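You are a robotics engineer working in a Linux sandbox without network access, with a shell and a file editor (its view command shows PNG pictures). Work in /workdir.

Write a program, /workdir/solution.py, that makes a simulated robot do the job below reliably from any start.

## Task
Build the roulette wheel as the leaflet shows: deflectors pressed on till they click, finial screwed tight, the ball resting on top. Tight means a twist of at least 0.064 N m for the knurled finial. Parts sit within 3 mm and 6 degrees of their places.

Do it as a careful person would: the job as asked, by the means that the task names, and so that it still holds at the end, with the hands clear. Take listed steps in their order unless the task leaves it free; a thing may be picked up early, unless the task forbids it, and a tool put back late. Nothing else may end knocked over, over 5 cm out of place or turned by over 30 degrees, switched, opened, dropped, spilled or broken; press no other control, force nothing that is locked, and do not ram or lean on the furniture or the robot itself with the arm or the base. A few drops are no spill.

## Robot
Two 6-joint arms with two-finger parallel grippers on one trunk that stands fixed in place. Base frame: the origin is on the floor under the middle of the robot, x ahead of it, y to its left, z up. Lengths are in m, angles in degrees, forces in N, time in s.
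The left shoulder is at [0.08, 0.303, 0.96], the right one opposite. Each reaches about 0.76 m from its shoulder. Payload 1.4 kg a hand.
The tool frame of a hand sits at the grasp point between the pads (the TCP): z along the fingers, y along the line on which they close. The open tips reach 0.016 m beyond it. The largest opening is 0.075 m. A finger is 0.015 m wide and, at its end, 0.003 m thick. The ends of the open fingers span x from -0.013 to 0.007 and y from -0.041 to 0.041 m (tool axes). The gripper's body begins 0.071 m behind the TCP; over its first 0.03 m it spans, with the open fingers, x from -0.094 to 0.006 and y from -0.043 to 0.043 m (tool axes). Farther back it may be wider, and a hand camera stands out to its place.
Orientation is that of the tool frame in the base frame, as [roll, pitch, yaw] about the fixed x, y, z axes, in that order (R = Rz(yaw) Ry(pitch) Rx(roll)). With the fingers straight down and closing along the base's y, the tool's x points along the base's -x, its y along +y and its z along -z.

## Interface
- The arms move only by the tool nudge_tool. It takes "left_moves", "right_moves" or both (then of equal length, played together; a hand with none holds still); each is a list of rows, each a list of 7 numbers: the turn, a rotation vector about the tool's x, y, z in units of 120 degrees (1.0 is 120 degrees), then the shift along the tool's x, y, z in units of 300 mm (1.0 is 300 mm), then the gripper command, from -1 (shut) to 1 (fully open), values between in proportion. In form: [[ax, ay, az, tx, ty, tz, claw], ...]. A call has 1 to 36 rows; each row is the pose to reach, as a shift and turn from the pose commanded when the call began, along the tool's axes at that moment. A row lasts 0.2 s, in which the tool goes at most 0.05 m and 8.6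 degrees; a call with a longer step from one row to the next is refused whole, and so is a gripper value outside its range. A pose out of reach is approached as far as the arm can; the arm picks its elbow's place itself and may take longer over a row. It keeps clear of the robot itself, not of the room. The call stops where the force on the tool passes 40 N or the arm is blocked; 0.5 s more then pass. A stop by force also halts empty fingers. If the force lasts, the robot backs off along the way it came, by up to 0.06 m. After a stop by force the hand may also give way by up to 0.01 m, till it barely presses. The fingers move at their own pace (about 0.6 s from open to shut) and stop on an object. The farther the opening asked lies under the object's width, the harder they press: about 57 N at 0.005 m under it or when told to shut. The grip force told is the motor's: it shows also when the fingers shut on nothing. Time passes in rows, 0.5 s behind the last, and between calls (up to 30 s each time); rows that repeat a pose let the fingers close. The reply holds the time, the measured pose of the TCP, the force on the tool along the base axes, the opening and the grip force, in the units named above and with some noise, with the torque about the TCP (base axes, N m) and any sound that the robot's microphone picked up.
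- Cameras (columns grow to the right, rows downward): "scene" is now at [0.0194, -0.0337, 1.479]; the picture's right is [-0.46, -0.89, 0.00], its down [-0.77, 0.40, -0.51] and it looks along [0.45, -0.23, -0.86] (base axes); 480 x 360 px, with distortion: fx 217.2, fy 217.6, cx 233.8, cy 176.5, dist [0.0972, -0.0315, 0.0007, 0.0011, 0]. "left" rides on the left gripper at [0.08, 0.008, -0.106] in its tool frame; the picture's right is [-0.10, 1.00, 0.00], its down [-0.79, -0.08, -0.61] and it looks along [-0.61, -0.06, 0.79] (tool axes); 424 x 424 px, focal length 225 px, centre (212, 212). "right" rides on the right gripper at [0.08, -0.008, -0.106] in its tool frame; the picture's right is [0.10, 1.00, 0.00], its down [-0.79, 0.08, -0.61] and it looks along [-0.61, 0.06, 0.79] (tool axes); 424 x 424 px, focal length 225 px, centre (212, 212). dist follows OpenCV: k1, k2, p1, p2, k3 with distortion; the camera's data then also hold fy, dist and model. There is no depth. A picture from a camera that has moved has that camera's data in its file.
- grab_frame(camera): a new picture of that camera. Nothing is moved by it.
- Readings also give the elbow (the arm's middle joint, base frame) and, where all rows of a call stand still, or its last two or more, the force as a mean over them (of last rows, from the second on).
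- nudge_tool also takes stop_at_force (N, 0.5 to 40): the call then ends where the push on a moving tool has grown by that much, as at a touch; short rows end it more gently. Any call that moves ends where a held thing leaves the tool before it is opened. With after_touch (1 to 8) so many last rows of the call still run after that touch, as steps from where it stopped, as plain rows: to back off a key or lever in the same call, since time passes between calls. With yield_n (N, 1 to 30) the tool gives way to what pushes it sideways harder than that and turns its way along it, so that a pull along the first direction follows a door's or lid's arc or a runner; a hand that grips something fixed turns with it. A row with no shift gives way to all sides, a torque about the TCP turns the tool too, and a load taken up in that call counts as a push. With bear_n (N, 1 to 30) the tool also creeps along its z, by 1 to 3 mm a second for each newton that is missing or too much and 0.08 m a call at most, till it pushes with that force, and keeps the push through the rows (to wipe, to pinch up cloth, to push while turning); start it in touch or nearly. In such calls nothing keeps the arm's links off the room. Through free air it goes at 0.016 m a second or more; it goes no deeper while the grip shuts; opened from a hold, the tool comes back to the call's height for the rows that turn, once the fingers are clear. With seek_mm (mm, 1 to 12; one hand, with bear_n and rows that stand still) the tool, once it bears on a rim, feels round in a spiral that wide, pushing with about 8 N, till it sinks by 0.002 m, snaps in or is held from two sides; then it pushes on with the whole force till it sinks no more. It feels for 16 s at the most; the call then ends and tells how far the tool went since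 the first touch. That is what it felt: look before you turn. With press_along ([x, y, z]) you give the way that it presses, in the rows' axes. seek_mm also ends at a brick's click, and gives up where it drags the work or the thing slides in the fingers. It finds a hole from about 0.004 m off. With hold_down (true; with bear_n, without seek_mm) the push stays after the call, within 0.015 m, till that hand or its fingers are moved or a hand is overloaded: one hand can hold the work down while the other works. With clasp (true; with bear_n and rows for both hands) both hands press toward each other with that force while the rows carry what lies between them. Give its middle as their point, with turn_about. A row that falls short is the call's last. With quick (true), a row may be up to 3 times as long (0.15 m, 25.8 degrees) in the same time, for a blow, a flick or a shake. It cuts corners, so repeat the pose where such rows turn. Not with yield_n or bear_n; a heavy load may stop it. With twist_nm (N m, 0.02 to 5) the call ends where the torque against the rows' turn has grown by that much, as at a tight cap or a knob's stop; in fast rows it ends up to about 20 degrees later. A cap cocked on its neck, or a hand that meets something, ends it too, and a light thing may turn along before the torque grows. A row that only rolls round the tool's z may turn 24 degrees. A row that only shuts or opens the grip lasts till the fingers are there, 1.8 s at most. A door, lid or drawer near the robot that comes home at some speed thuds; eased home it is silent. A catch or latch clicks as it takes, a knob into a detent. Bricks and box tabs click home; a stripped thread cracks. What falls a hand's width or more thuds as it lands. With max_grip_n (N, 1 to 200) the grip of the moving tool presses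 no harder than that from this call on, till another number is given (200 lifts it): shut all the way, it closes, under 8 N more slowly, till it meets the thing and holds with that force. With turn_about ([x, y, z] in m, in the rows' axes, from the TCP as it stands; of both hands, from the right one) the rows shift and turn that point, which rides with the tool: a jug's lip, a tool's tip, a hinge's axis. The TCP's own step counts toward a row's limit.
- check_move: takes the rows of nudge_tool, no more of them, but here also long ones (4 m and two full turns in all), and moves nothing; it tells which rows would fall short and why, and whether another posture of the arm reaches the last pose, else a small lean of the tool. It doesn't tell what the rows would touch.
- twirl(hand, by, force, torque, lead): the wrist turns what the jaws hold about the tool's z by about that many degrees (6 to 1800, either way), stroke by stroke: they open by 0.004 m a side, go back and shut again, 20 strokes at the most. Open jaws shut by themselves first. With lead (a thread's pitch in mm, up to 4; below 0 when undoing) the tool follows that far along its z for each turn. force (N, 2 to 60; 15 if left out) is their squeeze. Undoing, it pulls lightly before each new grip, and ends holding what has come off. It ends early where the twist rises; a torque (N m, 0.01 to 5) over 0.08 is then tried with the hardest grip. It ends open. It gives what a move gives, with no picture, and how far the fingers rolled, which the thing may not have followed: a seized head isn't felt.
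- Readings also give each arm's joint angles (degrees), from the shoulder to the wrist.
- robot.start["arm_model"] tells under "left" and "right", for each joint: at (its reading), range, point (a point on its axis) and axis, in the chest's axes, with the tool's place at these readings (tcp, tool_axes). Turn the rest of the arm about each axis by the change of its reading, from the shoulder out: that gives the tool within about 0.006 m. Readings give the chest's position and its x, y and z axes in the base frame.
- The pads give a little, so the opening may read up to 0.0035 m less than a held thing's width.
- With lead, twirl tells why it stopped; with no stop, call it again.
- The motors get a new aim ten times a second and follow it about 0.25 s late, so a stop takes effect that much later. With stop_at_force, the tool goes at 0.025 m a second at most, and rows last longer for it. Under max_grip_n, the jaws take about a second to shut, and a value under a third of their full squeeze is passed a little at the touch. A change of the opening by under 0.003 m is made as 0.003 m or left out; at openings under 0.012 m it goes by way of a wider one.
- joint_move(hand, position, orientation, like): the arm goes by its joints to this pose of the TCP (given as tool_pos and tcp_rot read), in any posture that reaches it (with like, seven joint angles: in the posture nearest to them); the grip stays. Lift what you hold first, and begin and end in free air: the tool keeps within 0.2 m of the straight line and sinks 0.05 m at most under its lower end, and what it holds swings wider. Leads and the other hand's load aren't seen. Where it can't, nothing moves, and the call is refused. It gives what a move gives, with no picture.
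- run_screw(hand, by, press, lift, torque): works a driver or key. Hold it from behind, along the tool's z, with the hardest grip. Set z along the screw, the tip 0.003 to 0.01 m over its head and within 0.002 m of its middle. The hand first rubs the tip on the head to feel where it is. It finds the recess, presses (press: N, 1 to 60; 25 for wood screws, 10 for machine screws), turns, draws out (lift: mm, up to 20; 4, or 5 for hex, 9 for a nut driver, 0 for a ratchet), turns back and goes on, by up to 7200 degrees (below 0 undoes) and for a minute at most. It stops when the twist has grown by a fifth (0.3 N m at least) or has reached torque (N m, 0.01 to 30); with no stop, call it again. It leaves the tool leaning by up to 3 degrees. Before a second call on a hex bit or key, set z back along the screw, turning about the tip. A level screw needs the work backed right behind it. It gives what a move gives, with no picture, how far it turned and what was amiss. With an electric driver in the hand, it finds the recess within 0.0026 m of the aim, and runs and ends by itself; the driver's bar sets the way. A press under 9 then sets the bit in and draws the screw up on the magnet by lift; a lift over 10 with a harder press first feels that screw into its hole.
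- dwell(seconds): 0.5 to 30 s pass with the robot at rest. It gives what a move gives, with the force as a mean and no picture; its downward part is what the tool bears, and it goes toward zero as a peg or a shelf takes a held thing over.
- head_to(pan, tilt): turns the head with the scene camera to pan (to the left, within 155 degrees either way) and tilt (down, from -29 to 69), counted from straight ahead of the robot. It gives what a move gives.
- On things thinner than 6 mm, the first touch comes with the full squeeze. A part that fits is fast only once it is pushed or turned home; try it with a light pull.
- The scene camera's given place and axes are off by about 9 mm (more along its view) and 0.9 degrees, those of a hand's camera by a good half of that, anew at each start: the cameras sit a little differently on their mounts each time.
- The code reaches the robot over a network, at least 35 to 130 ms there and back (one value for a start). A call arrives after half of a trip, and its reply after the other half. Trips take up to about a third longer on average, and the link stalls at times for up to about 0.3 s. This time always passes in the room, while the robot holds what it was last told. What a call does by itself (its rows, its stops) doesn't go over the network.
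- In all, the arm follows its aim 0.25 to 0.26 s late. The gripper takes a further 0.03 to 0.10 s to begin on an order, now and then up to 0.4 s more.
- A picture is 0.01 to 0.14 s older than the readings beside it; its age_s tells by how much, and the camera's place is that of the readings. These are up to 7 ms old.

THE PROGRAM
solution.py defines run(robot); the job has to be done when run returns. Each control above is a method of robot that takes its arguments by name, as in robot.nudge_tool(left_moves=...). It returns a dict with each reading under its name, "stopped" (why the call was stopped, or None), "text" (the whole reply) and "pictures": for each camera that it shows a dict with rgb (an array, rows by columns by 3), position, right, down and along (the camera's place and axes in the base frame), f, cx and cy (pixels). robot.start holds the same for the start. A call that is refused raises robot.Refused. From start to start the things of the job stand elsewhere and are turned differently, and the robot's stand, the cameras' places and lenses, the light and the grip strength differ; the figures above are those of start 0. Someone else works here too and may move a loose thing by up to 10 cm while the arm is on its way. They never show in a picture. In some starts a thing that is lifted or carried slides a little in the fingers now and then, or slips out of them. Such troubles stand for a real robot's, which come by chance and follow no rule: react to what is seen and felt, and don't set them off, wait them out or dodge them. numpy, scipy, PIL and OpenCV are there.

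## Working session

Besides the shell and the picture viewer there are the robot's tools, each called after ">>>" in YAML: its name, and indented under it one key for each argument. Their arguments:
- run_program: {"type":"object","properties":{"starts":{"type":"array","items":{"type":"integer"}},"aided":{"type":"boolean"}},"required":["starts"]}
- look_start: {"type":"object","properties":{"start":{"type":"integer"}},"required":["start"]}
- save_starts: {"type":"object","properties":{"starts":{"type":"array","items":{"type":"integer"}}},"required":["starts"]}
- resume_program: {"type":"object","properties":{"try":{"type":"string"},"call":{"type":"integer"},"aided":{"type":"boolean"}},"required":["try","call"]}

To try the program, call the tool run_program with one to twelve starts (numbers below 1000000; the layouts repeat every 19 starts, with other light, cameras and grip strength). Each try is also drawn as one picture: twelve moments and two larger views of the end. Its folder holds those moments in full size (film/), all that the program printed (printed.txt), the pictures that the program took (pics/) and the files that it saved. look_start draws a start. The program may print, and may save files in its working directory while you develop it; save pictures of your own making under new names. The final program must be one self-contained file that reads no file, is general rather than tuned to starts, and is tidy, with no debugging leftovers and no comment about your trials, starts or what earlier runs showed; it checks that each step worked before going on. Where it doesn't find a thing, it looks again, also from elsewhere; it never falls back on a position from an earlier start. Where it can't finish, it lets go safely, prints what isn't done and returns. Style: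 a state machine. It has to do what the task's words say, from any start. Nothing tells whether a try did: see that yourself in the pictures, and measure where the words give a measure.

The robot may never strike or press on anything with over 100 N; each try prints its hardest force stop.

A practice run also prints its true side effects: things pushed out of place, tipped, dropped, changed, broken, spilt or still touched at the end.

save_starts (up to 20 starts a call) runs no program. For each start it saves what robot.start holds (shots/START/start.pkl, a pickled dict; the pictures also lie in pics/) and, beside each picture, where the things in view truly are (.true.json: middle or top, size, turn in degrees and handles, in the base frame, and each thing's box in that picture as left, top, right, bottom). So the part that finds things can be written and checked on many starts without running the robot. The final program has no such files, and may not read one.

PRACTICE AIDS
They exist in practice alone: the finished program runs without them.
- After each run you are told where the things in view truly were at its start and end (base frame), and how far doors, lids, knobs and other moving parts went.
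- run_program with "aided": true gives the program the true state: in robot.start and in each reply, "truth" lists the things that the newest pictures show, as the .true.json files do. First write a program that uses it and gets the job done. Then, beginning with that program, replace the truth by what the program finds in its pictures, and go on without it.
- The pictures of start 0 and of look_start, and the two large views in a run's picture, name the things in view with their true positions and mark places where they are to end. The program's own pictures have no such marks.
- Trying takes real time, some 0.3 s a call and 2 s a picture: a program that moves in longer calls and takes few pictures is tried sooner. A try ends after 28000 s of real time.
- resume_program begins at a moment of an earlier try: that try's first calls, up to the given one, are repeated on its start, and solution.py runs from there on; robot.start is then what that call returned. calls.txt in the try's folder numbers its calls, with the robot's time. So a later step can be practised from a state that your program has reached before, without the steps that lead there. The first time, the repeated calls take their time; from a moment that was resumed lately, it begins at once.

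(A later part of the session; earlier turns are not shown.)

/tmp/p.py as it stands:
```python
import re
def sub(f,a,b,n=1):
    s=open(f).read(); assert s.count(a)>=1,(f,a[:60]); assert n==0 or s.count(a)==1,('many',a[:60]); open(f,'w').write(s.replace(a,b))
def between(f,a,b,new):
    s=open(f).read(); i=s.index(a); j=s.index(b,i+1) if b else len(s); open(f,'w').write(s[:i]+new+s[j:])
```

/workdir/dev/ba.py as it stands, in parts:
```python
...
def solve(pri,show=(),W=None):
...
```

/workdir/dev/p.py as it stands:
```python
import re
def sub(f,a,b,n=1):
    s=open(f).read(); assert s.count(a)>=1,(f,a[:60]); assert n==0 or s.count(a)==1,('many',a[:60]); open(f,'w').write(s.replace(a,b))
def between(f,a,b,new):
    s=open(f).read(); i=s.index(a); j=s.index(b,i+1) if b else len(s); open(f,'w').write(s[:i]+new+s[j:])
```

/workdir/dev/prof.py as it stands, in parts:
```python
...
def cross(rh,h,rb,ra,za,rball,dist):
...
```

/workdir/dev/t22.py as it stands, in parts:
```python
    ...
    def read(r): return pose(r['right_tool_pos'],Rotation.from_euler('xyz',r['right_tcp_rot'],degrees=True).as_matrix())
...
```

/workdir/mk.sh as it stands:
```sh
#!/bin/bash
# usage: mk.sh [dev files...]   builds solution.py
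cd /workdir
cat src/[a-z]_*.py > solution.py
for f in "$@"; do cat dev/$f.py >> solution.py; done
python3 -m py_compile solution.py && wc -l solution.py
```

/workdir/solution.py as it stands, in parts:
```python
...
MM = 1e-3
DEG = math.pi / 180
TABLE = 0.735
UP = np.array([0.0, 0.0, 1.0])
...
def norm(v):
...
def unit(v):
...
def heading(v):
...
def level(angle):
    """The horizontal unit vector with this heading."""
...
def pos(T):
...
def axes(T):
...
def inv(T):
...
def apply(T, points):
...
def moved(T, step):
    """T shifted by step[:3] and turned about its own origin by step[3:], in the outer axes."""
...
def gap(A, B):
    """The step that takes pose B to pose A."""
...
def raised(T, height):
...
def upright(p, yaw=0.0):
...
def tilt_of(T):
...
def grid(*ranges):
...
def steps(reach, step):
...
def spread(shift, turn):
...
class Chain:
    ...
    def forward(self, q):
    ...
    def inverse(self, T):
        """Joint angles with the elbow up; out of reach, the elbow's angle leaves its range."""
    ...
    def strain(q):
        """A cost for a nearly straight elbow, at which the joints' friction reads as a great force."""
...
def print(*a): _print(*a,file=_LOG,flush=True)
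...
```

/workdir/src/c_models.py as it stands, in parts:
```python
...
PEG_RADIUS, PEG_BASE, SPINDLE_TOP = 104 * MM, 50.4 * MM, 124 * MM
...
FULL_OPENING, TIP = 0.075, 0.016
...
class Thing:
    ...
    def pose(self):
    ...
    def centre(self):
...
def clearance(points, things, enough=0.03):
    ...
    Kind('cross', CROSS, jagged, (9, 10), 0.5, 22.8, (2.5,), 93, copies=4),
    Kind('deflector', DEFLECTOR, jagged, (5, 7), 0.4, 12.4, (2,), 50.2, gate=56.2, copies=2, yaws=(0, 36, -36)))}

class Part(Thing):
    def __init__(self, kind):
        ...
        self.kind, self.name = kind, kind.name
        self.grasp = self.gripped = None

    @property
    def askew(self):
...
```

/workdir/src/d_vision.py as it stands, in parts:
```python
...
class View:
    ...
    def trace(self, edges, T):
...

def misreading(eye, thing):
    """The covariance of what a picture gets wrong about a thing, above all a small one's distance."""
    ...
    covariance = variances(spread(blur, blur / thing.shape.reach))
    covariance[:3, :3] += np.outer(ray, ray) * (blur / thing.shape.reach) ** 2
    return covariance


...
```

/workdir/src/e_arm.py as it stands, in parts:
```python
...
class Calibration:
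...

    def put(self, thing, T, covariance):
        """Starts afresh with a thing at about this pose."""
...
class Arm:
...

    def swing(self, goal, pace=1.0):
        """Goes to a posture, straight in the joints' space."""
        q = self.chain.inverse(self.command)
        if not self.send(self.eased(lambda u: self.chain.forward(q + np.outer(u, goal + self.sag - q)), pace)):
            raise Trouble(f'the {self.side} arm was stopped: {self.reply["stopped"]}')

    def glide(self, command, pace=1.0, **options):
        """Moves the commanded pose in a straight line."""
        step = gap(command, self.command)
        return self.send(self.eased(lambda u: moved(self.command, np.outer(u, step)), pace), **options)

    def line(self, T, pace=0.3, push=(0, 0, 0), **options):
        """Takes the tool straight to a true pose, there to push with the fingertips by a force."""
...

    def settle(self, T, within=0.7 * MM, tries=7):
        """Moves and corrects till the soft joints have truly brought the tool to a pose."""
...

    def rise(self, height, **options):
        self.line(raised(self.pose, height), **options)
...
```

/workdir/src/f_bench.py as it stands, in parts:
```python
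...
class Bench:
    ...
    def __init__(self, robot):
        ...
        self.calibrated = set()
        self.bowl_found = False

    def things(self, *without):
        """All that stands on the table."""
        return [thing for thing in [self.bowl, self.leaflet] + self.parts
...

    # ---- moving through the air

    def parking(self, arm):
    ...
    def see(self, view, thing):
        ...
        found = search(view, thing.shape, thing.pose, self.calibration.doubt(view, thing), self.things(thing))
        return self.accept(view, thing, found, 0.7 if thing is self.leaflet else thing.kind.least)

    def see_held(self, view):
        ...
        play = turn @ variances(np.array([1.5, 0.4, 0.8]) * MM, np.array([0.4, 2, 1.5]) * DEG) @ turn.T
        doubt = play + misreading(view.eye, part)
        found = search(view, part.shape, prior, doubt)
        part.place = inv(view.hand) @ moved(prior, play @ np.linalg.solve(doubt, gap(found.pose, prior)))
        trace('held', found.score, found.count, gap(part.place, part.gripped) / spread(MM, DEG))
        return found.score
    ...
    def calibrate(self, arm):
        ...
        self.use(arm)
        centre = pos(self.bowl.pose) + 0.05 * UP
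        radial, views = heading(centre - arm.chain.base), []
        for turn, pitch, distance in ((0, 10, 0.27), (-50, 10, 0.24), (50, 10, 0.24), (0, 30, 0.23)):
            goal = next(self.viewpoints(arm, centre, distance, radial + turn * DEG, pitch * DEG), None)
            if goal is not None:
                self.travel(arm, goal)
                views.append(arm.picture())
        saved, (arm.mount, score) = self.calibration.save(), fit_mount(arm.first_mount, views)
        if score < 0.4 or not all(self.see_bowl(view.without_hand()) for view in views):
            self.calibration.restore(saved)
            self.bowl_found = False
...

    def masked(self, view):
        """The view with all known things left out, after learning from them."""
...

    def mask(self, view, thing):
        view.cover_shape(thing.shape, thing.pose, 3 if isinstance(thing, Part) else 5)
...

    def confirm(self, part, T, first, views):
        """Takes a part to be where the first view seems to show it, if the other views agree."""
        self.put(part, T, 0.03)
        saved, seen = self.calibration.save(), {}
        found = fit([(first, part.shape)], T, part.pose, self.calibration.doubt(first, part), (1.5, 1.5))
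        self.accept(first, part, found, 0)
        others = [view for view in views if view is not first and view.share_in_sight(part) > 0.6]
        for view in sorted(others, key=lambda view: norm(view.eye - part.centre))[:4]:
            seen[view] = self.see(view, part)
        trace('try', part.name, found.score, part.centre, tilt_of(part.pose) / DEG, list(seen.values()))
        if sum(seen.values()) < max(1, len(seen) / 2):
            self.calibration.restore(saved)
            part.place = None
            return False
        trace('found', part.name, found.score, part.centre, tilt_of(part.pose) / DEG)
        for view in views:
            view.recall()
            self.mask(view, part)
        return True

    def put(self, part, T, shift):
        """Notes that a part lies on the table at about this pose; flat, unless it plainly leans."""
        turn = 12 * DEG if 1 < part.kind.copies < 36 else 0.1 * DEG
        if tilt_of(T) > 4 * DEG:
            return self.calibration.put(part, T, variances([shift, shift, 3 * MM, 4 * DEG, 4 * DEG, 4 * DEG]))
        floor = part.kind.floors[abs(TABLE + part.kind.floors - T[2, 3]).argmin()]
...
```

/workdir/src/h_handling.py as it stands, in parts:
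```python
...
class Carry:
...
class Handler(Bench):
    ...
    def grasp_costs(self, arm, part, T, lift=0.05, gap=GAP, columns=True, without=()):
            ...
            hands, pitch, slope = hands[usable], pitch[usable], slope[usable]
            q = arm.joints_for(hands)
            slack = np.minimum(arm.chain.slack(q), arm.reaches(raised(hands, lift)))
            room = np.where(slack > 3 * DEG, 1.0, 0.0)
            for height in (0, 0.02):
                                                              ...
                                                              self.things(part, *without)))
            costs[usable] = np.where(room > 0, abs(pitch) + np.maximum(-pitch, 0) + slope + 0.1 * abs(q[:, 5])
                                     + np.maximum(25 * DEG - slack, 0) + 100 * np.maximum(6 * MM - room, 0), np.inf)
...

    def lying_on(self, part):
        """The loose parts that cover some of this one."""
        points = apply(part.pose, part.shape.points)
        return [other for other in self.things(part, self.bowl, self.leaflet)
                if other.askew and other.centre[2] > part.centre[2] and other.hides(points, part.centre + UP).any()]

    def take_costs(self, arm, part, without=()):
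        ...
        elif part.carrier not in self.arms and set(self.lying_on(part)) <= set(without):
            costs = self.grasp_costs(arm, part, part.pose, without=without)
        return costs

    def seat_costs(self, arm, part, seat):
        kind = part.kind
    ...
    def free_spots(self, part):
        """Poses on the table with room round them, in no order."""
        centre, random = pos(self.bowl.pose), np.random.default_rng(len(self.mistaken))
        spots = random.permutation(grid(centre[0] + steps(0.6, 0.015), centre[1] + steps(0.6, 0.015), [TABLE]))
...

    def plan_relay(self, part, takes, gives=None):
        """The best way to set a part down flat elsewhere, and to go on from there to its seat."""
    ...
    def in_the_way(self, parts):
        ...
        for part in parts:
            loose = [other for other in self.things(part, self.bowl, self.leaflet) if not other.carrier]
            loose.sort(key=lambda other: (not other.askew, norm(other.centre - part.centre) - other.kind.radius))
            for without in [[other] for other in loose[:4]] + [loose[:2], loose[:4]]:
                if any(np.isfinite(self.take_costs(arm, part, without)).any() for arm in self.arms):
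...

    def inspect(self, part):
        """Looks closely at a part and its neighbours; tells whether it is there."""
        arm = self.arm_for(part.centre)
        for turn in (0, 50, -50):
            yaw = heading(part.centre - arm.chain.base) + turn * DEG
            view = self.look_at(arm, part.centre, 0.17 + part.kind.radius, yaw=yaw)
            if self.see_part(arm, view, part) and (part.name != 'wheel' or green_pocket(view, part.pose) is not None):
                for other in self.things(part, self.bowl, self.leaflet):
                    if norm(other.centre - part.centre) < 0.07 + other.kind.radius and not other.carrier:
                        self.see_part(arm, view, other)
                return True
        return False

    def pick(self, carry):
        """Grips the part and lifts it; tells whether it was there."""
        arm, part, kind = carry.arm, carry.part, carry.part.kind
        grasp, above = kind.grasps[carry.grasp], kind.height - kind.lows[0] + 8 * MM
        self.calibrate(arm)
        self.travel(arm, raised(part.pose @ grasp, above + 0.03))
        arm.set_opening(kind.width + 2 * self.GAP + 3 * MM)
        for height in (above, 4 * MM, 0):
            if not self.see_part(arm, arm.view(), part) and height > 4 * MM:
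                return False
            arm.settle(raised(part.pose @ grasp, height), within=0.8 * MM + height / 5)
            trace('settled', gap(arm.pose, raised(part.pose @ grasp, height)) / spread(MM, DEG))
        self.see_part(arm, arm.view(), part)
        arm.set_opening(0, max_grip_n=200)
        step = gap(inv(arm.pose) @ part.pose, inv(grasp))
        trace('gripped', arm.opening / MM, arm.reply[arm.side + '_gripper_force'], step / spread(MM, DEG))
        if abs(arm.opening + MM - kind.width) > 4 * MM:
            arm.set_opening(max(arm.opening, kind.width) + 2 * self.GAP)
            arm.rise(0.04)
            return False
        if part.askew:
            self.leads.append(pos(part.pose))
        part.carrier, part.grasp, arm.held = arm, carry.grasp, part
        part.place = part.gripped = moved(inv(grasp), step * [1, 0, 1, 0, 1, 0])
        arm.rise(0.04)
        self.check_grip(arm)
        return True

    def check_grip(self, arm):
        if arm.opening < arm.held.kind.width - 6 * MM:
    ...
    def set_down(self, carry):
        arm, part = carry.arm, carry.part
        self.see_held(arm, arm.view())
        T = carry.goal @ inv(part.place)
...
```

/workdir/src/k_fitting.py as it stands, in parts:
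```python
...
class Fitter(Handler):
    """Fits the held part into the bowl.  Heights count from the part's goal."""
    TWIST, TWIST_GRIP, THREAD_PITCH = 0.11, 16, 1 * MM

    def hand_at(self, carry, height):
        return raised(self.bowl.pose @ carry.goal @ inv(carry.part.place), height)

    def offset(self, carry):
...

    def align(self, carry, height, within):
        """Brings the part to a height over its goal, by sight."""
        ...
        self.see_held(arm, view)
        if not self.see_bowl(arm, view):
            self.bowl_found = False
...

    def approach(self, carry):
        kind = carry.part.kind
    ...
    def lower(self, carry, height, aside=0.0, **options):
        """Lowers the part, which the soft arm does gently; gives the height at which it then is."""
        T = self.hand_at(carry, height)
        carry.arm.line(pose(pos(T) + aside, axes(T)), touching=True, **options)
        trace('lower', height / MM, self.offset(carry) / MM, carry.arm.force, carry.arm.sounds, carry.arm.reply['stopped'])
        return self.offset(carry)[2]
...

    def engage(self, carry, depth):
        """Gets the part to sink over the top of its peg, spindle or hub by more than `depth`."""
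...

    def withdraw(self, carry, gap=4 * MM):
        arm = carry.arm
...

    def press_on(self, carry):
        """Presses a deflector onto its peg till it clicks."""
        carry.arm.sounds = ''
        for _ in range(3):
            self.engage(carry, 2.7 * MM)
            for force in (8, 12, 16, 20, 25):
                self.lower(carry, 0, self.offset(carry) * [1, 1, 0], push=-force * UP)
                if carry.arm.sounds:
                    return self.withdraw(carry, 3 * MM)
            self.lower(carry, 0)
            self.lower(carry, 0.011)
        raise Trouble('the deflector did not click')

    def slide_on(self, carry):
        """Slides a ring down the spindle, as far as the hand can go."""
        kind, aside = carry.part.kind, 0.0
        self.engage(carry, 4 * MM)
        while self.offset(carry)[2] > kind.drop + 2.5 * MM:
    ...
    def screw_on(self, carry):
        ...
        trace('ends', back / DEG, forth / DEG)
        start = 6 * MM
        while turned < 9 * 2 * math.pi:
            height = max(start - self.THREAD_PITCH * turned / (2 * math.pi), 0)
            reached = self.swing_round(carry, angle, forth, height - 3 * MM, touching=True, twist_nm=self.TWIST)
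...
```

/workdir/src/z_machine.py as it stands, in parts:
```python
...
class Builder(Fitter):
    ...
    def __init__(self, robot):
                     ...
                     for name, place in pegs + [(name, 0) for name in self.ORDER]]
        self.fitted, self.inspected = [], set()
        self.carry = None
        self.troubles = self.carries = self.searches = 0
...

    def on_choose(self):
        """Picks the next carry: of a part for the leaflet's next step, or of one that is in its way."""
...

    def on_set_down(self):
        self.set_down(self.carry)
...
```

View /workdir/pics/leaf2.png

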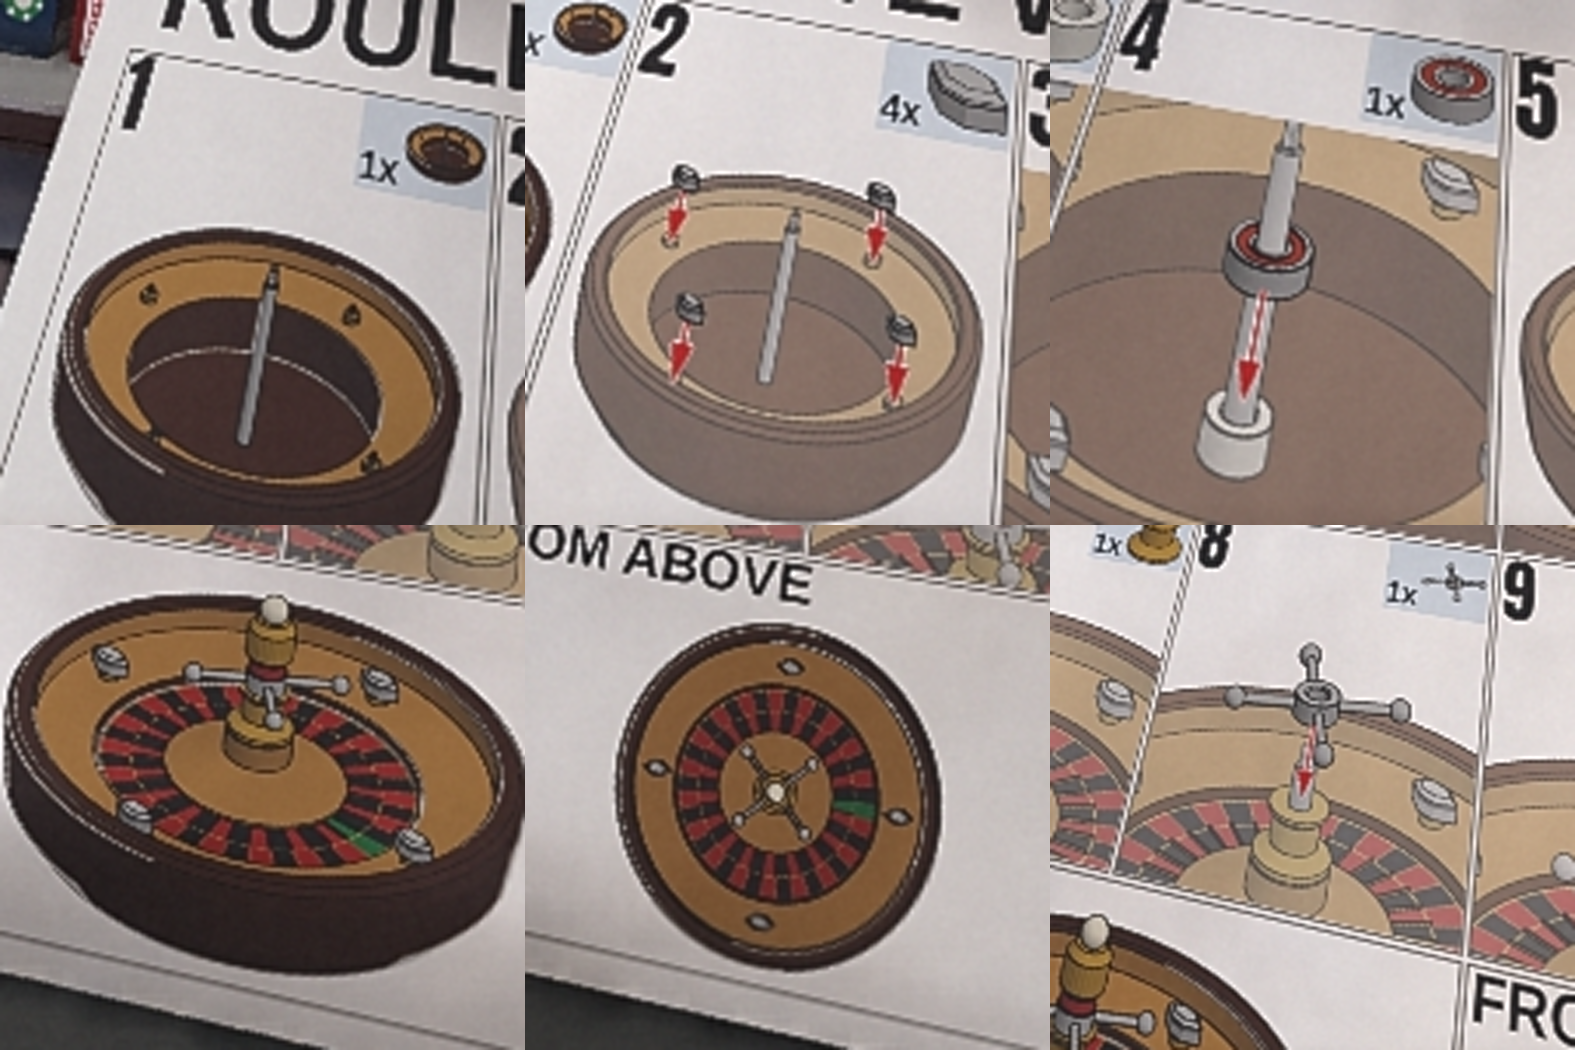

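```bash
cd /workdir; mkdir -p dev/bak/s034; cp src/*.py dev/bak/s034/; cat > /tmp/e.py <<'E'
exec(open('/workdir/dev/p.py').read())
f='src/c_models.py'
sub(f,"""        self.grasp = self.gripped = None
""","""        self.grasp = self.gripped = None
        self.inspected, self.tried = False, []    # looked at closely where it lies; the closing lines tried there
""")
f='src/e_arm.py'
between(f,"    def swing(self","    def glide",'''    def swing(self, goal, pace=1.0):
        """Goes to a posture, straight in the joints' space."""
        for _ in range(5):
            q = self.chain.inverse(self.command)
            if self.send(self.eased(lambda u: self.chain.forward(q + np.outer(u, goal + self.sag - q)), pace)):
                return
            if not self.chain.strain(self.q):
                break
            pace = min(pace, 0.4)
        raise Trouble(f'the {self.side} arm was stopped: {self.reply["stopped"]}')

''')
between(f,"    def settle(self","    def rise",'''    def settle(self, T, within=0.7 * MM):
        """Moves and corrects till the soft joints have truly brought the tool to a pose."""
        sag, misses = self.sag.copy(), [self.miss(T)]
        while misses[-1] > within and len(misses) < 8:
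            self.line(T)
            misses.append(self.miss(T))
            if len(misses) > 2 and misses[-1] > max(3 * MM, 0.75 * misses[-2]):
                self.sag = sag
                trace('blocked', np.array(misses) / MM, self.force)
                raise Trouble(f'something is in the way of the {self.side} hand')

''')
f='src/f_bench.py'
sub(f,"""        self.bowl_found = False

    def things""","""        self.bowl_found = False
        self.random = np.random.default_rng(0)

    def things""")
sub(f,"""    # ---- moving through the air
""","""    def loose(self, *without):
        return [thing for thing in self.things(self.bowl, self.leaflet, *without) if not thing.carrier]

    # ---- moving through the air
""")
sub(f,"""        return self.accept(view, thing, found, 0.7 if thing is self.leaflet else thing.kind.least)
""","""        seen = self.accept(view, thing, found, 0.7 if thing is self.leaflet else 0.8 * thing.kind.least)
        if seen and thing.name == 'wheel':
            thing.place = thing.place @ upright((0, 0, 0), green_pocket(view, thing.pose) or 0.0)
        return seen

    def check_bowl(self, view):
        if not self.see_bowl(view):
            self.bowl_found = False
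            raise Trouble('the bowl is not where it was')

    def close_view(self, arm, part, turn=0.0):
        return self.look_at(arm, part.centre, 0.17 + part.kind.radius, yaw=heading(part.centre - arm.chain.base) + turn)
""")
sub(f,"""        doubt = play + misreading(view.eye, part)
        found = search(view, part.shape, prior, doubt)
        part.place = inv(view.hand) @ moved(prior, play @ np.linalg.solve(doubt, gap(found.pose, prior)))
""","""        found = search(view, part.shape, prior, play + misreading(view.eye, part))
        doubt = play + misreading(view.eye, part, 5)
        part.place = inv(view.hand) @ moved(prior, play @ np.linalg.solve(doubt, gap(found.pose, prior)))
""")
between(f,"    def masked(self","    def mask(self",'''    def masked(self, view, *without):
        """The view with all known things left out, after learning from them."""
        for thing in self.things(*without):
            if view.share_in_sight(thing) > 0.3:
                self.see(view, thing)
        for thing in self.things(*without):
            self.mask(view, thing)
        return view

''')
between(f,"    def confirm(self","    def put(self",'''    def confirm(self, part, T, first, views):
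        """Takes a part to be where the first view seems to show it, if two more or a close one agree."""
        self.put(part, T, 0.03)
        saved = self.calibration.save()
        found = fit([(first, part.shape)], T, part.pose, self.calibration.doubt(first, part), (1.5, 1.5))
        self.accept(first, part, found, 0)
        others = [view for view in views if view is not first and view.share_in_sight(part) > 0.6]
        votes = [self.see(view, part) for view in sorted(others, key=lambda view: norm(view.eye - part.centre))[:3]]
        trace('try', part.name, found.score, part.centre, tilt_of(part.pose) / DEG, votes)
        if max(votes.count(True), votes.count(False)) < 2:
            try:
                votes = 2 * [self.see(self.masked(self.close_view(first.arm, part), part), part)]
            except Trouble as trouble:
                print(f'No close look at a possible {part.name}: {trouble}')
        if votes.count(True) < 2:
            self.calibration.restore(saved)
            part.place = None
            return False
        trace('found', part.name, found.score, part.centre, tilt_of(part.pose) / DEG)
        for view in views:
            view.recall()
            self.mask(view, part)
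        return True

''')
sub(f,"""        turn = 12 * DEG if 1 <""","""        part.inspected, part.tried = False, []
        turn = 12 * DEG if 1 <""")
f='src/d_vision.py'
sub(f,"def misreading(eye, thing):","def misreading(eye, thing, distrust=1):")
sub(f,"(blur / thing.shape.reach) ** 2","(distrust * blur / thing.shape.reach) ** 2")
sub('src/c_models.py',"jagged, (5, 7), 0.4,","jagged, (5, 7), 0.48,")

f='src/h_handling.py'
sub(f,"""            q = arm.joints_for(hands)
            slack = np.minimum(arm.chain.slack(q), arm.reaches(raised(hands, lift)))
""","""            q = arm.joints_for(np.array([hands, raised(hands, lift)]))
            slack = arm.chain.slack(q).min(0)
""")
between(f,"            costs[usable] = np.where(room > 0","    def lying_on",'''            posture = 0.1 * abs(q[0, :, 5]) + np.maximum(25 * DEG - slack, 0) + 0.3 * arm.chain.strain(q).max(0)
            tips = apply(hands, np.array([[0, opening / 2, TIP], [0, -opening / 2, TIP]]))
            risk = 100 * np.maximum(6 * MM - room, 0) + 30 * np.maximum(self.outside(tips).max(-1), 0)
            costs[usable] = np.where(room > 0, abs(pitch) + np.maximum(-pitch, 0) + slope + posture + risk, np.inf)
        return costs + abs(part.kind.yaw) * (part.name == 'deflector') + 20 * part.kind.pinch

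''')
sub(f,"""        return [other for other in self.things(part, self.bowl, self.leaflet)
""","""        return [other for other in self.loose(part)
""")
sub(f,"""            costs = self.grasp_costs(arm, part, part.pose, without=without)
""","""            costs = self.grasp_costs(arm, part, part.pose, without=without)
            for line in part.tried:
                costs += 2 * ((part.pose @ part.kind.grasps)[..., :3, 1] @ line) ** 6
""")
between(f,"        centre, random = pos","    def plan_relay",'''        centre = pos(self.bowl.pose)
        spots = self.random.permutation(grid(centre[0] + steps(0.6, 0.015), centre[1] + steps(0.6, 0.015), [TABLE]))
        spots = spots[(self.outside(spots) < 0.01 - part.kind.radius)
                      & (norm(spots - part.centre) > part.kind.radius + 0.04)]
        discs = spots[:, None] + 5 * MM * UP + (part.kind.radius + 8 * MM) * np.vstack(
            [size * level(np.arange(16) * math.pi / 8) for size in (0, 0.35, 0.7, 1)])
        spots = spots[clearance(discs, self.things(part)) > 0.012]
        return upright(spots, self.random.uniform(0, part.kind.period, len(spots)))

''')
sub(f,"""            loose = [other for other in self.things(part, self.bowl, self.leaflet) if not other.carrier]
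            loose.sort(key=lambda other: (not other.askew, norm(other.centre - part.centre) - other.kind.radius))
""","""            loose = sorted(self.loose(part), key=lambda other: norm(other.centre - part.centre) - other.kind.radius)
""")
between(f,"    def inspect(self","    def check_grip",'''    def inspect(self, part):
        """Looks closely at a part and at what stands round it; tells whether it is there."""
        arm = self.arm_for(part.centre)
        for turn in (0, 50, -50):
            view = self.close_view(arm, part, turn * DEG)
            if view.share_in_sight(self.bowl) > 0.4:
                self.check_bowl(view)
            if self.see(view, part) and (part.name != 'wheel' or green_pocket(view, part.pose) is not None):
                for other in self.loose(part):
                    if view.share_in_sight(other) > 0.6:
                        self.see(view, other)
                return True
        return False

    def pick(self, carry):
        """Grips the part and lifts it."""
        arm, part, kind = carry.arm, carry.part, carry.part.kind
        grasp, above = kind.grasps[carry.grasp], kind.height - kind.lows[0] + 8 * MM
        part.inspected = False
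        part.tried.append((part.pose @ grasp)[:3, 1])
        self.calibrate(arm)
        self.travel(arm, raised(part.pose @ grasp, above + 0.03))
        arm.set_opening(kind.width + 2 * self.GAP + 3 * MM)
        for height in (above, 4 * MM, 0):
            if not self.see(arm.view(), part) and height > 4 * MM:
                raise Trouble(f'the {part.name} does not show under the hand')
            arm.settle(raised(part.pose @ grasp, height), within=0.8 * MM + height / 5)
            trace('settled', gap(arm.pose, raised(part.pose @ grasp, height)) / spread(MM, DEG))
        self.see(arm.view(), part)
        arm.set_opening(0, max_grip_n=200)
        step = gap(inv(arm.pose) @ part.pose, inv(grasp))
        trace('gripped', arm.opening / MM, arm.reply[arm.side + '_gripper_force'], step / spread(MM, DEG))
        if abs(arm.opening + MM - kind.width) > 4 * MM:
            arm.set_opening(max(arm.opening, kind.width) + 2 * self.GAP)
            raise Trouble(f'the fingers did not close on the {part.name}')
        if part.askew:
            self.leads.append(pos(part.pose))
        lift = TABLE + SPINDLE_TOP + 0.01 - part.pose[2, 3] if part.carrier else 0.04
        part.carrier, part.grasp, arm.held = arm, carry.grasp, part
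        part.place = part.gripped = moved(inv(grasp), step * [1, 0, 1, 0, 1, 0])
        arm.rise(lift)
        self.check_grip(arm)

''')
sub(f,"self.see_held(arm, arm.view())","self.see_held(arm.view())")

f='src/k_fitting.py'
between(f,"    def align(self","    def approach",'''    def look(self, carry):
        """Where the part is from its goal, by sight."""
        self.check_grip(carry.arm)
        view = carry.arm.view()
        self.see_held(view)
        self.check_bowl(view)
        return self.offset(carry)

    def align(self, carry, height, within):
        self.look(carry)
        carry.arm.settle(self.hand_at(carry, height), within)
        trace('aligned', height / MM, gap(carry.arm.pose, self.hand_at(carry, height)) / spread(MM, DEG))

''')
sub(f,"""    def hand_at(self, carry, height):
        return raised(self.bowl.pose @ carry.goal @ inv(carry.part.place), height)
""","""    AIMS = np.array([(0, 0), (0, 0), (0, 0), (1.5, 0), (-1.5, 0), (0, 1.3), (0, -1.3), (3, 0), (-3, 0), (0, 0)]) * MM

    def hand_at(self, carry, height, aside=0.0):
        return pose(height * UP + aside) @ self.bowl.pose @ carry.goal @ inv(carry.part.place)
""")
sub(f,"THREAD_PITCH = 0.11, 16, 1 * MM\n\n","THREAD_PITCH = 0.11, 16, 1 * MM\n")
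sub(f,"""        T = self.hand_at(carry, height)
        carry.arm.line(pose(pos(T) + aside, axes(T)), touching=True, **options)
""","""        carry.arm.line(self.hand_at(carry, height, aside), touching=True, **options)
""")
between(f,"    def engage(self","    def withdraw",'''    def dabs(self, carry):
        """Dabs the part onto its peg or spindle again and again; yields how far below the top it gets.

        The camera cannot tell how far off the part is, but where it rests on the top, that is known.
        """
        arm, part, gate = carry.arm, carry.part, carry.part.kind.gate - carry.part.kind.seat
        drift = np.zeros(3)
        self.look(carry)
        for count, (along, across) in enumerate(self.AIMS):
            aim = along * unit(np.cross(arm.pose[:3, 1], -UP)) + across * arm.pose[:3, 1]
            arm.settle(self.hand_at(carry, gate + 3 * MM, aim - drift), 0.5 * MM)
            self.lower(carry, gate - 9 * MM, aim - drift)
            sunk = gate - self.look(carry)[2]
            trace('dab', count, self.offset(carry) / MM, aim / MM, drift / MM, arm.force)
            if sunk < (0 if count else 3.3 * MM):
                ray = pos(part.place) - pos(arm.mount)
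                shift = pose(ray * sunk / (arm.pose[2, :3] @ ray))
                part.place, part.gripped = shift @ part.place, shift @ part.gripped
            miss = (self.offset(carry) - aim) * [1, 1, 0]
            trace('miss', miss / MM)
            yield sunk
            drift += 0.7 * miss * min(1, 1.5 * MM / norm(miss)) * bool(count or abs(sunk) < MM)
            self.lower(carry, gate + 3 * MM, aim - drift)
        raise Trouble(f'the {part.name} did not go on')

    def engage(self, carry):
        for sunk in self.dabs(carry):
            if sunk > 3.3 * MM:
                return

''')
between(f,"    def press_on(self","    def slide_on",'''    def press_on(self, carry):
        """Presses a deflector onto its peg till it clicks."""
        carry.arm.sounds = ''
        for _ in self.dabs(carry):
            aside = self.offset(carry) * [1, 1, 0]
            if norm(aside) > 3.5 * MM:
                continue
            for force in (8, 14, 22):
                self.lower(carry, 0, aside, push=-force * UP)
                if carry.arm.sounds:
                    return self.withdraw(carry, 3 * MM)

''')
sub(f,"self.engage(carry, 4 * MM)","self.engage(carry)")
sub(f,"self.engage(carry, 2.7 * MM)\n        (back","self.engage(carry)\n        (back")
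sub(f,"start = 6 * MM","start = self.offset(carry)[2]")
sub(f,"height = max(start - self.THREAD_PITCH * turned / (2 * math.pi), 0)","height = start - min(self.THREAD_PITCH * turned / (2 * math.pi), 6 * MM)")
sub(f,"self.see_bowl(arm, view)","self.check_bowl(view)")

f='src/z_machine.py'
sub(f,"        self.fitted, self.inspected = [], set()\n","        self.fitted = []\n")
between(f,"    def on_choose(self","    def on_set_down",'''    def seats(self, kind):
        return [seat for other, seat in self.todo if other is kind]

    def options(self, kind):
        """Carries in their order of rank: to lay flat what leans, for the next step, to clear its way."""
        for arm in self.arms:
            if arm.held:
                if arm.held.kind is kind and self.troubles < 2:
                    yield self.plan([arm.held], self.seats(kind))
                yield self.plan([arm.held], [])
                raise Trouble(f'no place for the {arm.held.name}')
        for part in self.loose():
            if part.askew:
                yield self.plan([part], self.seats(part.kind))
        wanted = [part for part in self.things(self.bowl, self.leaflet, *self.fitted) if part.kind is kind]
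        if wanted:
            yield self.plan(wanted, self.seats(kind))
        for part in wanted:
            if not part.inspected:
                yield Carry(np.inf, part)
        for other in self.in_the_way(wanted):
            yield self.plan([other], [])

    def on_choose(self):
        if not self.todo or self.carries > self.MOST_CARRIES:
            return State.FINISH
        if self.leads and not any(arm.held for arm in self.arms):
            return State.SEARCH
        self.carry = carry = next((carry for carry in self.options(self.todo[0][0]) if carry.part), None)
        if carry is None:
            return State.SEARCH
        trace('carry', carry.part.name, carry.cost, carry.arm and carry.arm.side, carry.arm and (carry.part.kind.pitch[carry.grasp[1]] / DEG), 'seat' if carry.seat is not None else 'table', None if carry.goal is None else pos(carry.goal))
        if carry.part.carrier in self.arms:
            return State.SET_DOWN if carry.seat is None else State.FIT
        return State.PICK if carry.part.inspected else State.INSPECT

    def on_search(self):
        """Looks for missing parts where they may have got to, or else everywhere."""
        if self.leads:
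            place = self.leads.pop()
            if any(part.place is None for part in self.parts):
                self.look_for_parts(place, 0.15)
            return State.CHOOSE
        self.searches += 1
        if self.searches > 1:
            self.mistaken.clear()
        return State.SURVEY if self.searches < 4 else State.FINISH

    def on_inspect(self):
        part = self.carry.part
        part.inspected = self.inspect(part)
        if not part.inspected:
            print(f'The {part.name} is not where it seemed to be.')
            self.mistaken.setdefault(part.kind, []).append(pos(part.pose))
            self.lose(part)
        return State.CHOOSE

    def on_pick(self):
        self.carries += 1
        self.pick(self.carry)
        return State.SET_DOWN if self.carry.seat is None else State.FIT

''')
E
python3 /tmp/e.py; cat > dev/only_defl.py <<'E'
_choose=Builder.on_choose
Builder.on_choose=lambda self: State.END if len(self.todo)<=9 else _choose(self)
E
./mk.sh dbg only_defl; python3 -m pyflakes solution.py 2>&1 | head
```

```text
2046 solution.py
python3.13: No module named pyflakes
```

```bash
cd /workdir; cat > /tmp/e.py <<'E'
exec(open('/workdir/dev/p.py').read())
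f='src/k_fitting.py'
between(f,"            sunk = gate - self.look","        raise Trouble(f'the {part.name} did not go on')",'''            offset = self.look(carry)
            trace('dab', count, offset / MM, aim / MM, drift / MM, arm.force)
            sunk, drift = gate - offset[2], drift + 0.7 * (offset - aim) * [1, 1, 0]
            if sunk < (0 if count else 3.3 * MM):
                ray = pos(part.place) - pos(arm.mount)
                shift = pose(ray * sunk / (arm.pose[2, :3] @ ray))
                part.place, part.gripped = shift @ part.place, shift @ part.gripped
            trace('rests', self.offset(carry) / MM)
            yield sunk
            self.lower(carry, gate + 3 * MM, aim - drift)
''')
E
python3 /tmp/e.py; ./mk.sh dbg only_defl
```

```text
2045 solution.py
```

>>> run_program:
  starts: [0,1,5,12,14,18]
  aided: true

```text
start 0: the program ran to its end; ended at 593 s after 384 calls; force stops 0; side effects: none; picture: runs/035_start0/film.png
truly, at the start (base frame, m): roulette bowl middle [0.434, -0.383, 0.797], turned -90.0 degrees; white spacer middle [0.35, -0.636, 0.741], turned 166.0 degrees; ball bearing middle [0.315, -0.682, 0.74], turned -172.0 degrees; numbered wheel middle [0.505, -0.65, 0.752], turned -94.0 degrees; wooden cone middle [0.319, -0.162, 0.749], turned -94.0 degrees; brass turret middle [0.41, -0.05, 0.747], turned 104.0 degrees; cross handle middle [0.44, -0.15, 0.74], turned 177.0 degrees; red collar middle [0.562, -0.026, 0.738], turned -53.0 degrees; roulette ball middle [0.35, -0.57, 0.753], turned -119.0 degrees; knurled finial middle [0.581, -0.119, 0.747], turned -111.0 degrees; diamond deflector middle [0.468, -0.038, 0.74], turned 63.0 degrees; diamond deflector middle [0.504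, 0.044, 0.74], turned 151.0 degrees; ball stand middle [0.35, -0.57, 0.741], turned -119.0 degrees; brown chip carrier middle [0.556, 0.67, 0.87], turned -60.0 degrees
truly, at the end (base frame, m): roulette bowl middle [0.434, -0.383, 0.797], turned -90.0 degrees; white spacer middle [0.35, -0.636, 0.741], turned 166.0 degrees; ball bearing middle [0.315, -0.682, 0.74], turned -172.0 degrees; numbered wheel middle [0.505, -0.65, 0.752], turned -94.0 degrees; wooden cone middle [0.319, -0.162, 0.749], turned -94.0 degrees; brass turret middle [0.41, -0.05, 0.747], turned 104.0 degrees; cross handle middle [0.44, -0.15, 0.74], turned 177.0 degrees; red collar middle [0.562, -0.026, 0.738], turned -53.0 degrees; knurled finial middle [0.581, -0.119, 0.747], turned -111.0 degrees; diamond deflector middle [0.435, -0.487, 0.79], turned -89.0 degrees; diamond deflector middle [0.538, -0.382, 0.79], turned 91.0 degrees; diamond deflector middle [0.33, -0.384, 0.79], turned 90.0 degrees; diamond deflector middle [0.433, -0.279, 0.79], turned -90.0 degrees; roulette leaflet middle [0.755, -0.378, 0.868], turned -103.0 degrees
left ['spacer', 'bearing', 'wheel', 'cone', 'turret', 'cross', 'collar', 'finial', 'ball'] cpu 77

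start 1: the program ran to its end; ended at 364 s after 220 calls; force stops 0; side effects: none; picture: runs/035_start1/film.png
truly, at the start (base frame, m): roulette bowl middle [0.393, -0.383, 0.797], turned -93.0 degrees; white spacer middle [0.325, -0.644, 0.741], turned -124.0 degrees; numbered wheel middle [0.45, -0.681, 0.752], turned -89.0 degrees; wooden cone middle [0.556, -0.096, 0.755], turned 133.0 degrees; brass turret middle [0.492, 0.017, 0.747], turned -102.0 degrees; cross handle middle [0.532, -0.16, 0.741], turned -102.0 degrees; red collar middle [0.507, 0.053, 0.738], turned 150.0 degrees; roulette ball middle [0.262, -0.577, 0.753], turned -104.0 degrees; knurled finial middle [0.385, -0.049, 0.747], turned -178.0 degrees; diamond deflector middle [0.459, -0.181, 0.74], turned -84.0 degrees; diamond deflector middle [0.411, -0.189, 0.74], turned -124.0 degrees; diamond deflector middle [0.393, 0.051, 0.74], turned 53.0 degrees; diamond deflector middle [0.374, -0.143, 0.74], turned 102.0 degrees; ball stand middle [0.262, -0.577, 0.741], turned -104.0 degrees; price card middle [0.528, 0.625, 0.96], turned -62.0 degrees; brown chip carrier middle [0.506, 0.67, 0.87], turned -60.0 degrees
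truly, at the end (base frame, m): roulette bowl middle [0.392, -0.383, 0.797], turned -93.0 degrees; white spacer middle [0.325, -0.644, 0.741], turned -124.0 degrees; ball bearing middle [0.295, -0.694, 0.74], turned 114.0 degrees; numbered wheel middle [0.45, -0.681, 0.752], turned -89.0 degrees; wooden cone middle [0.573, -0.264, 0.749], turned 100.0 degrees; brass turret middle [0.492, 0.017, 0.747], turned -102.0 degrees; cross handle middle [0.532, -0.16, 0.74], turned -102.0 degrees; red collar middle [0.507, 0.053, 0.738], turned 150.0 degrees; knurled finial middle [0.385, -0.049, 0.747], turned -178.0 degrees; diamond deflector middle [0.289, -0.378, 0.79], turned 86.0 degrees; diamond deflector middle [0.397, -0.279, 0.79], turned -93.0 degrees; diamond deflector middle [0.496, -0.388, 0.79], turned -92.0 degrees; roulette leaflet middle [0.706, -0.47, 0.868], turned -105.0 degrees; price card middle [0.528, 0.625, 0.96], turned -62.0 degrees
left ['spacer', 'bearing', 'wheel', 'cone', 'turret', 'cross', 'collar', 'finial', 'ball'] cpu 67

start 5: the program ran to its end; ended at 679 s after 421 calls; force stops 0; side effects: none; picture: runs/035_start5/film.png
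truly, at the start (base frame, m): roulette bowl middle [0.373, -0.337, 0.797], turned -87.0 degrees; white spacer middle [0.316, -0.609, 0.741], turned 71.0 degrees; ball bearing middle [0.261, -0.614, 0.74], turned 134.0 degrees; numbered wheel middle [0.497, -0.67, 0.752], turned -27.0 degrees; wooden cone middle [0.412, -0.03, 0.749], turned 90.0 degrees; brass turret middle [0.321, -0.115, 0.747], turned 167.0 degrees; cross handle middle [0.449, 0.101, 0.74], turned 134.0 degrees; red collar middle [0.434, -0.157, 0.738], turned 50.0 degrees; roulette ball middle [0.325, -0.521, 0.753], turned -89.0 degrees; knurled finial middle [0.56, 0.004, 0.747], turned 81.0 degrees; diamond deflector middle [0.564, -0.089, 0.74], turned -168.0 degrees; diamond deflector middle [0.558, -0.189, 0.74], turned -37.0 degrees; diamond deflector middle [0.617, -0.031, 0.74], turned 94.0 degrees; diamond deflector middle [0.558, -0.128, 0.74], turned 0.0 degrees; ball stand middle [0.325, -0.521, 0.741], turned -89.0 degrees; brown chip carrier middle [0.506, 0.72, 0.87], turned -60.0 degrees
truly, at the end (base frame, m): roulette bowl middle [0.373, -0.337, 0.797], turned -87.0 degrees; ball bearing middle [0.261, -0.614, 0.74], turned 134.0 degrees; wooden cone middle [0.412, -0.03, 0.749], turned 90.0 degrees; brass turret middle [0.321, -0.115, 0.747], turned 167.0 degrees; cross handle middle [0.449, 0.101, 0.74], turned 134.0 degrees; red collar middle [0.434, -0.157, 0.738], turned 50.0 degrees; knurled finial middle [0.56, 0.004, 0.747], turned 81.0 degrees; diamond deflector middle [0.269, -0.343, 0.79], turned 94.0 degrees; diamond deflector middle [0.477, -0.332, 0.79], turned -88.0 degrees; diamond deflector middle [0.367, -0.233, 0.79], turned 93.0 degrees; roulette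 leaflet middle [0.706, -0.302, 0.868], turned -94.0 degrees
left ['spacer', 'bearing', 'wheel', 'cone', 'turret', 'cross', 'collar', 'finial', 'ball'] cpu 111

start 12: the program ran to its end; ended at 506 s after 282 calls; force stops 0; side effects: none; picture: runs/035_start12/film.png
truly, at the start (base frame, m): roulette bowl middle [0.409, -0.33, 0.797], turned -88.0 degrees; white spacer middle [0.332, -0.606, 0.741], turned 21.0 degrees; ball bearing middle [0.252, -0.585, 0.74], turned -14.0 degrees; numbered wheel middle [0.483, -0.623, 0.752], turned -97.0 degrees; wooden cone middle [0.49, -0.049, 0.755], turned 139.0 degrees; brass turret middle [0.467, 0.107, 0.747], turned 163.0 degrees; cross handle middle [0.47, -0.115, 0.741], turned -90.0 degrees; red collar middle [0.374, 0.051, 0.738], turned 105.0 degrees; roulette ball middle [0.323, -0.543, 0.753], turned -85.0 degrees; knurled finial middle [0.286, -0.038, 0.747], turned 12.0 degrees; diamond deflector middle [0.392, -0.148, 0.74], turned -81.0 degrees; diamond deflector middle [0.474, 0.048, 0.74], turned 132.0 degrees; diamond deflector middle [0.417, 0.112, 0.74], turned -119.0 degrees; diamond deflector middle [0.37, -0.063, 0.74], turned 98.0 degrees; ball stand middle [0.323, -0.543, 0.741], turned -85.0 degrees; brown chip carrier middle [0.506, 0.72, 0.87], turned -60.0 degrees
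truly, at the end (base frame, m): roulette bowl middle [0.419, -0.415, 0.797], turned -89.0 degrees; white spacer middle [0.332, -0.606, 0.741], turned 21.0 degrees; ball bearing middle [0.252, -0.585, 0.74], turned -14.0 degrees; numbered wheel middle [0.483, -0.623, 0.752], turned -97.0 degrees; wooden cone middle [0.314, -0.162, 0.749], turned 98.0 degrees; brass turret middle [0.467, 0.107, 0.747], turned 163.0 degrees; cross handle middle [0.47, -0.115, 0.74], turned -90.0 degrees; red collar middle [0.374, 0.051, 0.738], turned 105.0 degrees; knurled finial middle [0.286, -0.038, 0.747], turned 12.0 degrees; diamond deflector middle [0.421, -0.519, 0.79], turned 92.0 degrees; diamond deflector middle [0.523, -0.412, 0.79], turned -89.0 degrees; diamond deflector middle [0.315, -0.417, 0.79], turned 92.0 degrees; roulette leaflet middle [0.697, -0.283, 0.868], turned -96.0 degrees
left ['spacer', 'bearing', 'wheel', 'cone', 'turret', 'cross', 'collar', 'finial', 'ball'] cpu 99

start 14: the program ran to its end; ended at 476 s after 294 calls; force stops 0; side effects: none; picture: runs/035_start14/film.png
truly, at the start (base frame, m): roulette bowl middle [0.429, -0.329, 0.797], turned -89.0 degrees; white spacer middle [0.322, -0.518, 0.741], turned -84.0 degrees; ball bearing middle [0.32, -0.571, 0.74], turned 11.0 degrees; numbered wheel middle [0.447, -0.64, 0.752], turned -86.0 degrees; wooden cone middle [0.323, -0.11, 0.749], turned -94.0 degrees; brass turret middle [0.424, -0.037, 0.747], turned 173.0 degrees; cross handle middle [0.481, -0.122, 0.74], turned -85.0 degrees; red collar middle [0.619, -0.002, 0.738], turned -117.0 degrees; roulette ball middle [0.39, -0.507, 0.753], turned -84.0 degrees; knurled finial middle [0.59, -0.119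, 0.747], turned 151.0 degrees; diamond deflector middle [0.534, 0.012, 0.74], turned -28.0 degrees; diamond deflector middle [0.408, -0.116, 0.74], turned -78.0 degrees; diamond deflector middle [0.391, 0.066, 0.74], turned -87.0 degrees; diamond deflector middle [0.432, 0.038, 0.74], turned -79.0 degrees; ball stand middle [0.39, -0.507, 0.741], turned -84.0 degrees
truly, at the end (base frame, m): roulette bowl middle [0.429, -0.329, 0.797], turned -89.0 degrees; ball bearing middle [0.32, -0.571, 0.74], turned 11.0 degrees; numbered wheel middle [0.447, -0.64, 0.752], turned -86.0 degrees; wooden cone middle [0.323, -0.11, 0.749], turned -94.0 degrees; brass turret middle [0.424, -0.037, 0.747], turned 173.0 degrees; cross handle middle [0.481, -0.122, 0.74], turned -85.0 degrees; red collar middle [0.619, -0.002, 0.738], turned -117.0 degrees; knurled finial middle [0.59, -0.119, 0.747], turned 151.0 degrees; diamond deflector middle [0.325, -0.332, 0.79], turned 92.0 degrees; diamond deflector middle [0.427, -0.226, 0.79], turned -89.0 degrees; diamond deflector middle [0.533, -0.327, 0.79], turned 91.0 degrees; roulette leaflet middle [0.739, -0.343, 0.868], turned -90.0 degrees
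left ['spacer', 'bearing', 'wheel', 'cone', 'turret', 'cross', 'collar', 'finial', 'ball'] cpu 64

start 18: the program ran to its end; ended at 407 s after 259 calls; force stops 0; side effects: none; picture: runs/035_start18/film.png
truly, at the start (base frame, m): roulette bowl middle [0.375, -0.33, 0.797], turned -90.0 degrees; white spacer middle [0.321, -0.601, 0.741], turned -87.0 degrees; ball bearing middle [0.319, -0.655, 0.74], turned -78.0 degrees; numbered wheel middle [0.473, -0.578, 0.752], turned -93.0 degrees; wooden cone middle [0.346, -0.107, 0.755], turned 157.0 degrees; brass turret middle [0.51, -0.148, 0.747], turned -115.0 degrees; cross handle middle [0.42, -0.126, 0.741], turned -78.0 degrees; roulette ball middle [0.283, -0.505, 0.753], turned -88.0 degrees; knurled finial middle [0.387, 0.08, 0.747], turned -13.0 degrees; diamond deflector middle [0.5, 0.038, 0.74], turned -81.0 degrees; diamond deflector middle [0.526, -0.088, 0.74], turned 82.0 degrees; diamond deflector middle [0.602, 0.034, 0.74], turned 12.0 degrees; diamond deflector middle [0.357, 0.003, 0.74], turned -42.0 degrees; ball stand middle [0.283, -0.505, 0.741], turned -88.0 degrees; roulette leaflet middle [0.714, -0.296, 0.868], turned -81.0 degrees
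truly, at the end (base frame, m): roulette bowl middle [0.375, -0.33, 0.797], turned -90.0 degrees; ball bearing middle [0.319, -0.655, 0.74], turned -78.0 degrees; numbered wheel middle [0.473, -0.578, 0.752], turned -93.0 degrees; wooden cone middle [0.448, -0.017, 0.749], turned 92.0 degrees; brass turret middle [0.51, -0.148, 0.747], turned -115.0 degrees; cross handle middle [0.42, -0.126, 0.74], turned -78.0 degrees; red collar middle [0.554, -0.339, 0.738], turned -58.0 degrees; knurled finial middle [0.387, 0.08, 0.747], turned -13.0 degrees; diamond deflector middle [0.271, -0.33, 0.79], turned -90.0 degrees; diamond deflector middle [0.375, -0.226, 0.79], turned 90.0 degrees; diamond deflector middle [0.479, -0.33, 0.79], turned -92.0 degrees; diamond deflector middle [0.375, -0.434, 0.79], turned -90.0 degrees; roulette leaflet middle [0.714, -0.296, 0.868], turned -81.0 degrees
left ['spacer', 'bearing', 'wheel', 'cone', 'turret', 'cross', 'collar', 'finial', 'ball'] cpu 70
```

```bash
cd /workdir; cat > dev/sm.py <<'E'
"""sm.py runprefix: compact summary of each run's log"""
import sys,glob,re,os
for d in sorted(glob.glob(f'/workdir/runs/{sys.argv[1]}*'),key=lambda d:(d.split('/')[-1][:3],int(d.split('start')[-1]))):
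    if not os.path.exists(d+'/log.txt'): continue
    L=open(d+'/log.txt').read().split('\n'); out=[]; dabs=0; carry=''
    for l in L:
        w=l.split()
        if not w: continue
        if w[0]=='carry': carry=f"{w[1][:4]}{'' if len(w)<6 else '/'+w[3][0]+w[4].split('.')[0]}"
        elif w[0]=='dab': dabs+=1
        elif w[0]=='STATE':
            if dabs: out[-1]+=f'x{dabs}'; dabs=0
            if w[1]=='FIT': out.append(carry)
            elif w[1]=='SET_DOWN': out.append('('+carry+')')
            elif w[1] in('SEARCH','SURVEY','FIND_BOWL'): out.append(w[1][:4]+w[-1])
        elif w[0] in ('STOPPED','Traceback') or w[0].endswith(':') or w[0] in('The','No','Not'): out.append('<'+l.strip()[:90]+'>')
        elif w[0]=='HEARD' and 'snap' not in l and 'click' not in l: out.append('<'+l.strip()[:50]+'>')
    print(os.path.basename(d),' '.join(out))
E
python3 dev/sm.py 035
```

```text
035_start0 FIND#4 SURV#14 defl/r9x1 defl/r17x1 (defl/l9) defl/r5 <FIT: the deflector did not go on>x10 defl/r5 <FIT: something is in the way of the right hand> (defl/r5) defl/r5x1 defl/r41x1 <Not done: spacer, bearing, wheel, cone, turret, cross, collar, finial, ball>
035_start1 FIND#4 SURV#14 (cone/r21) SEAR#87 defl/r1x1 defl/r5x1 defl/r1x1 defl/r9x1 <Not done: spacer, bearing, wheel, cone, turret, cross, collar, finial, ball>
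035_start5 FIND#4 SURV#14 <PICK: the fingers did not close on the deflector> defl/r13x3 defl/r17x1 defl/r21x2 <PICK: the fingers did not close on the deflector> <PICK: the deflector does not show under the hand> <PICK: the deflector does not show under the hand> <PICK: the deflector does not show under the hand> <PICK: the deflector does not show under the hand> <PICK: the fingers did not close on the deflector> <PICK: the deflector does not show under the hand> <PICK: the deflector does not show under the hand> <The deflector is not where it seemed to be.> SEAR#282 SEAR#296 SURV#296 <The deflector is not where it seemed to be.> SEAR#333 SEAR#337 SURV#337 (defl/r41) defl/r1x1 <Not done: spacer, bearing, wheel, cone, turret, cross, collar, finial, ball>
035_start12 FIND#4 <FIND_BOWL: the right camera did not see the bowl where it was> FIND#15 SURV#26 (cone/r13) SEAR#103 defl/r1x1 defl/r9x1 defl/r17x1 (defl/l5) defl/r1x1 <Not done: spacer, bearing, wheel, cone, turret, cross, collar, finial, ball>
035_start14 FIND#4 SURV#14 defl/r1x10 <PICK: the deflector does not show under the hand> defl/r5x1 defl/r-7x1 <The deflector is not where it seemed to be.> SEAR#256 defl/r1x1 <Not done: spacer, bearing, wheel, cone, turret, cross, collar, finial, ball>
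035_start18 FIND#4 SURV#14 (cone/r1) SEAR#81 defl/r1x1 defl/r9x1 defl/r-3x2 (defl/r37) defl/r1x1 <Not done: spacer, bearing, wheel, cone, turret, cross, collar, finial, ball>
```

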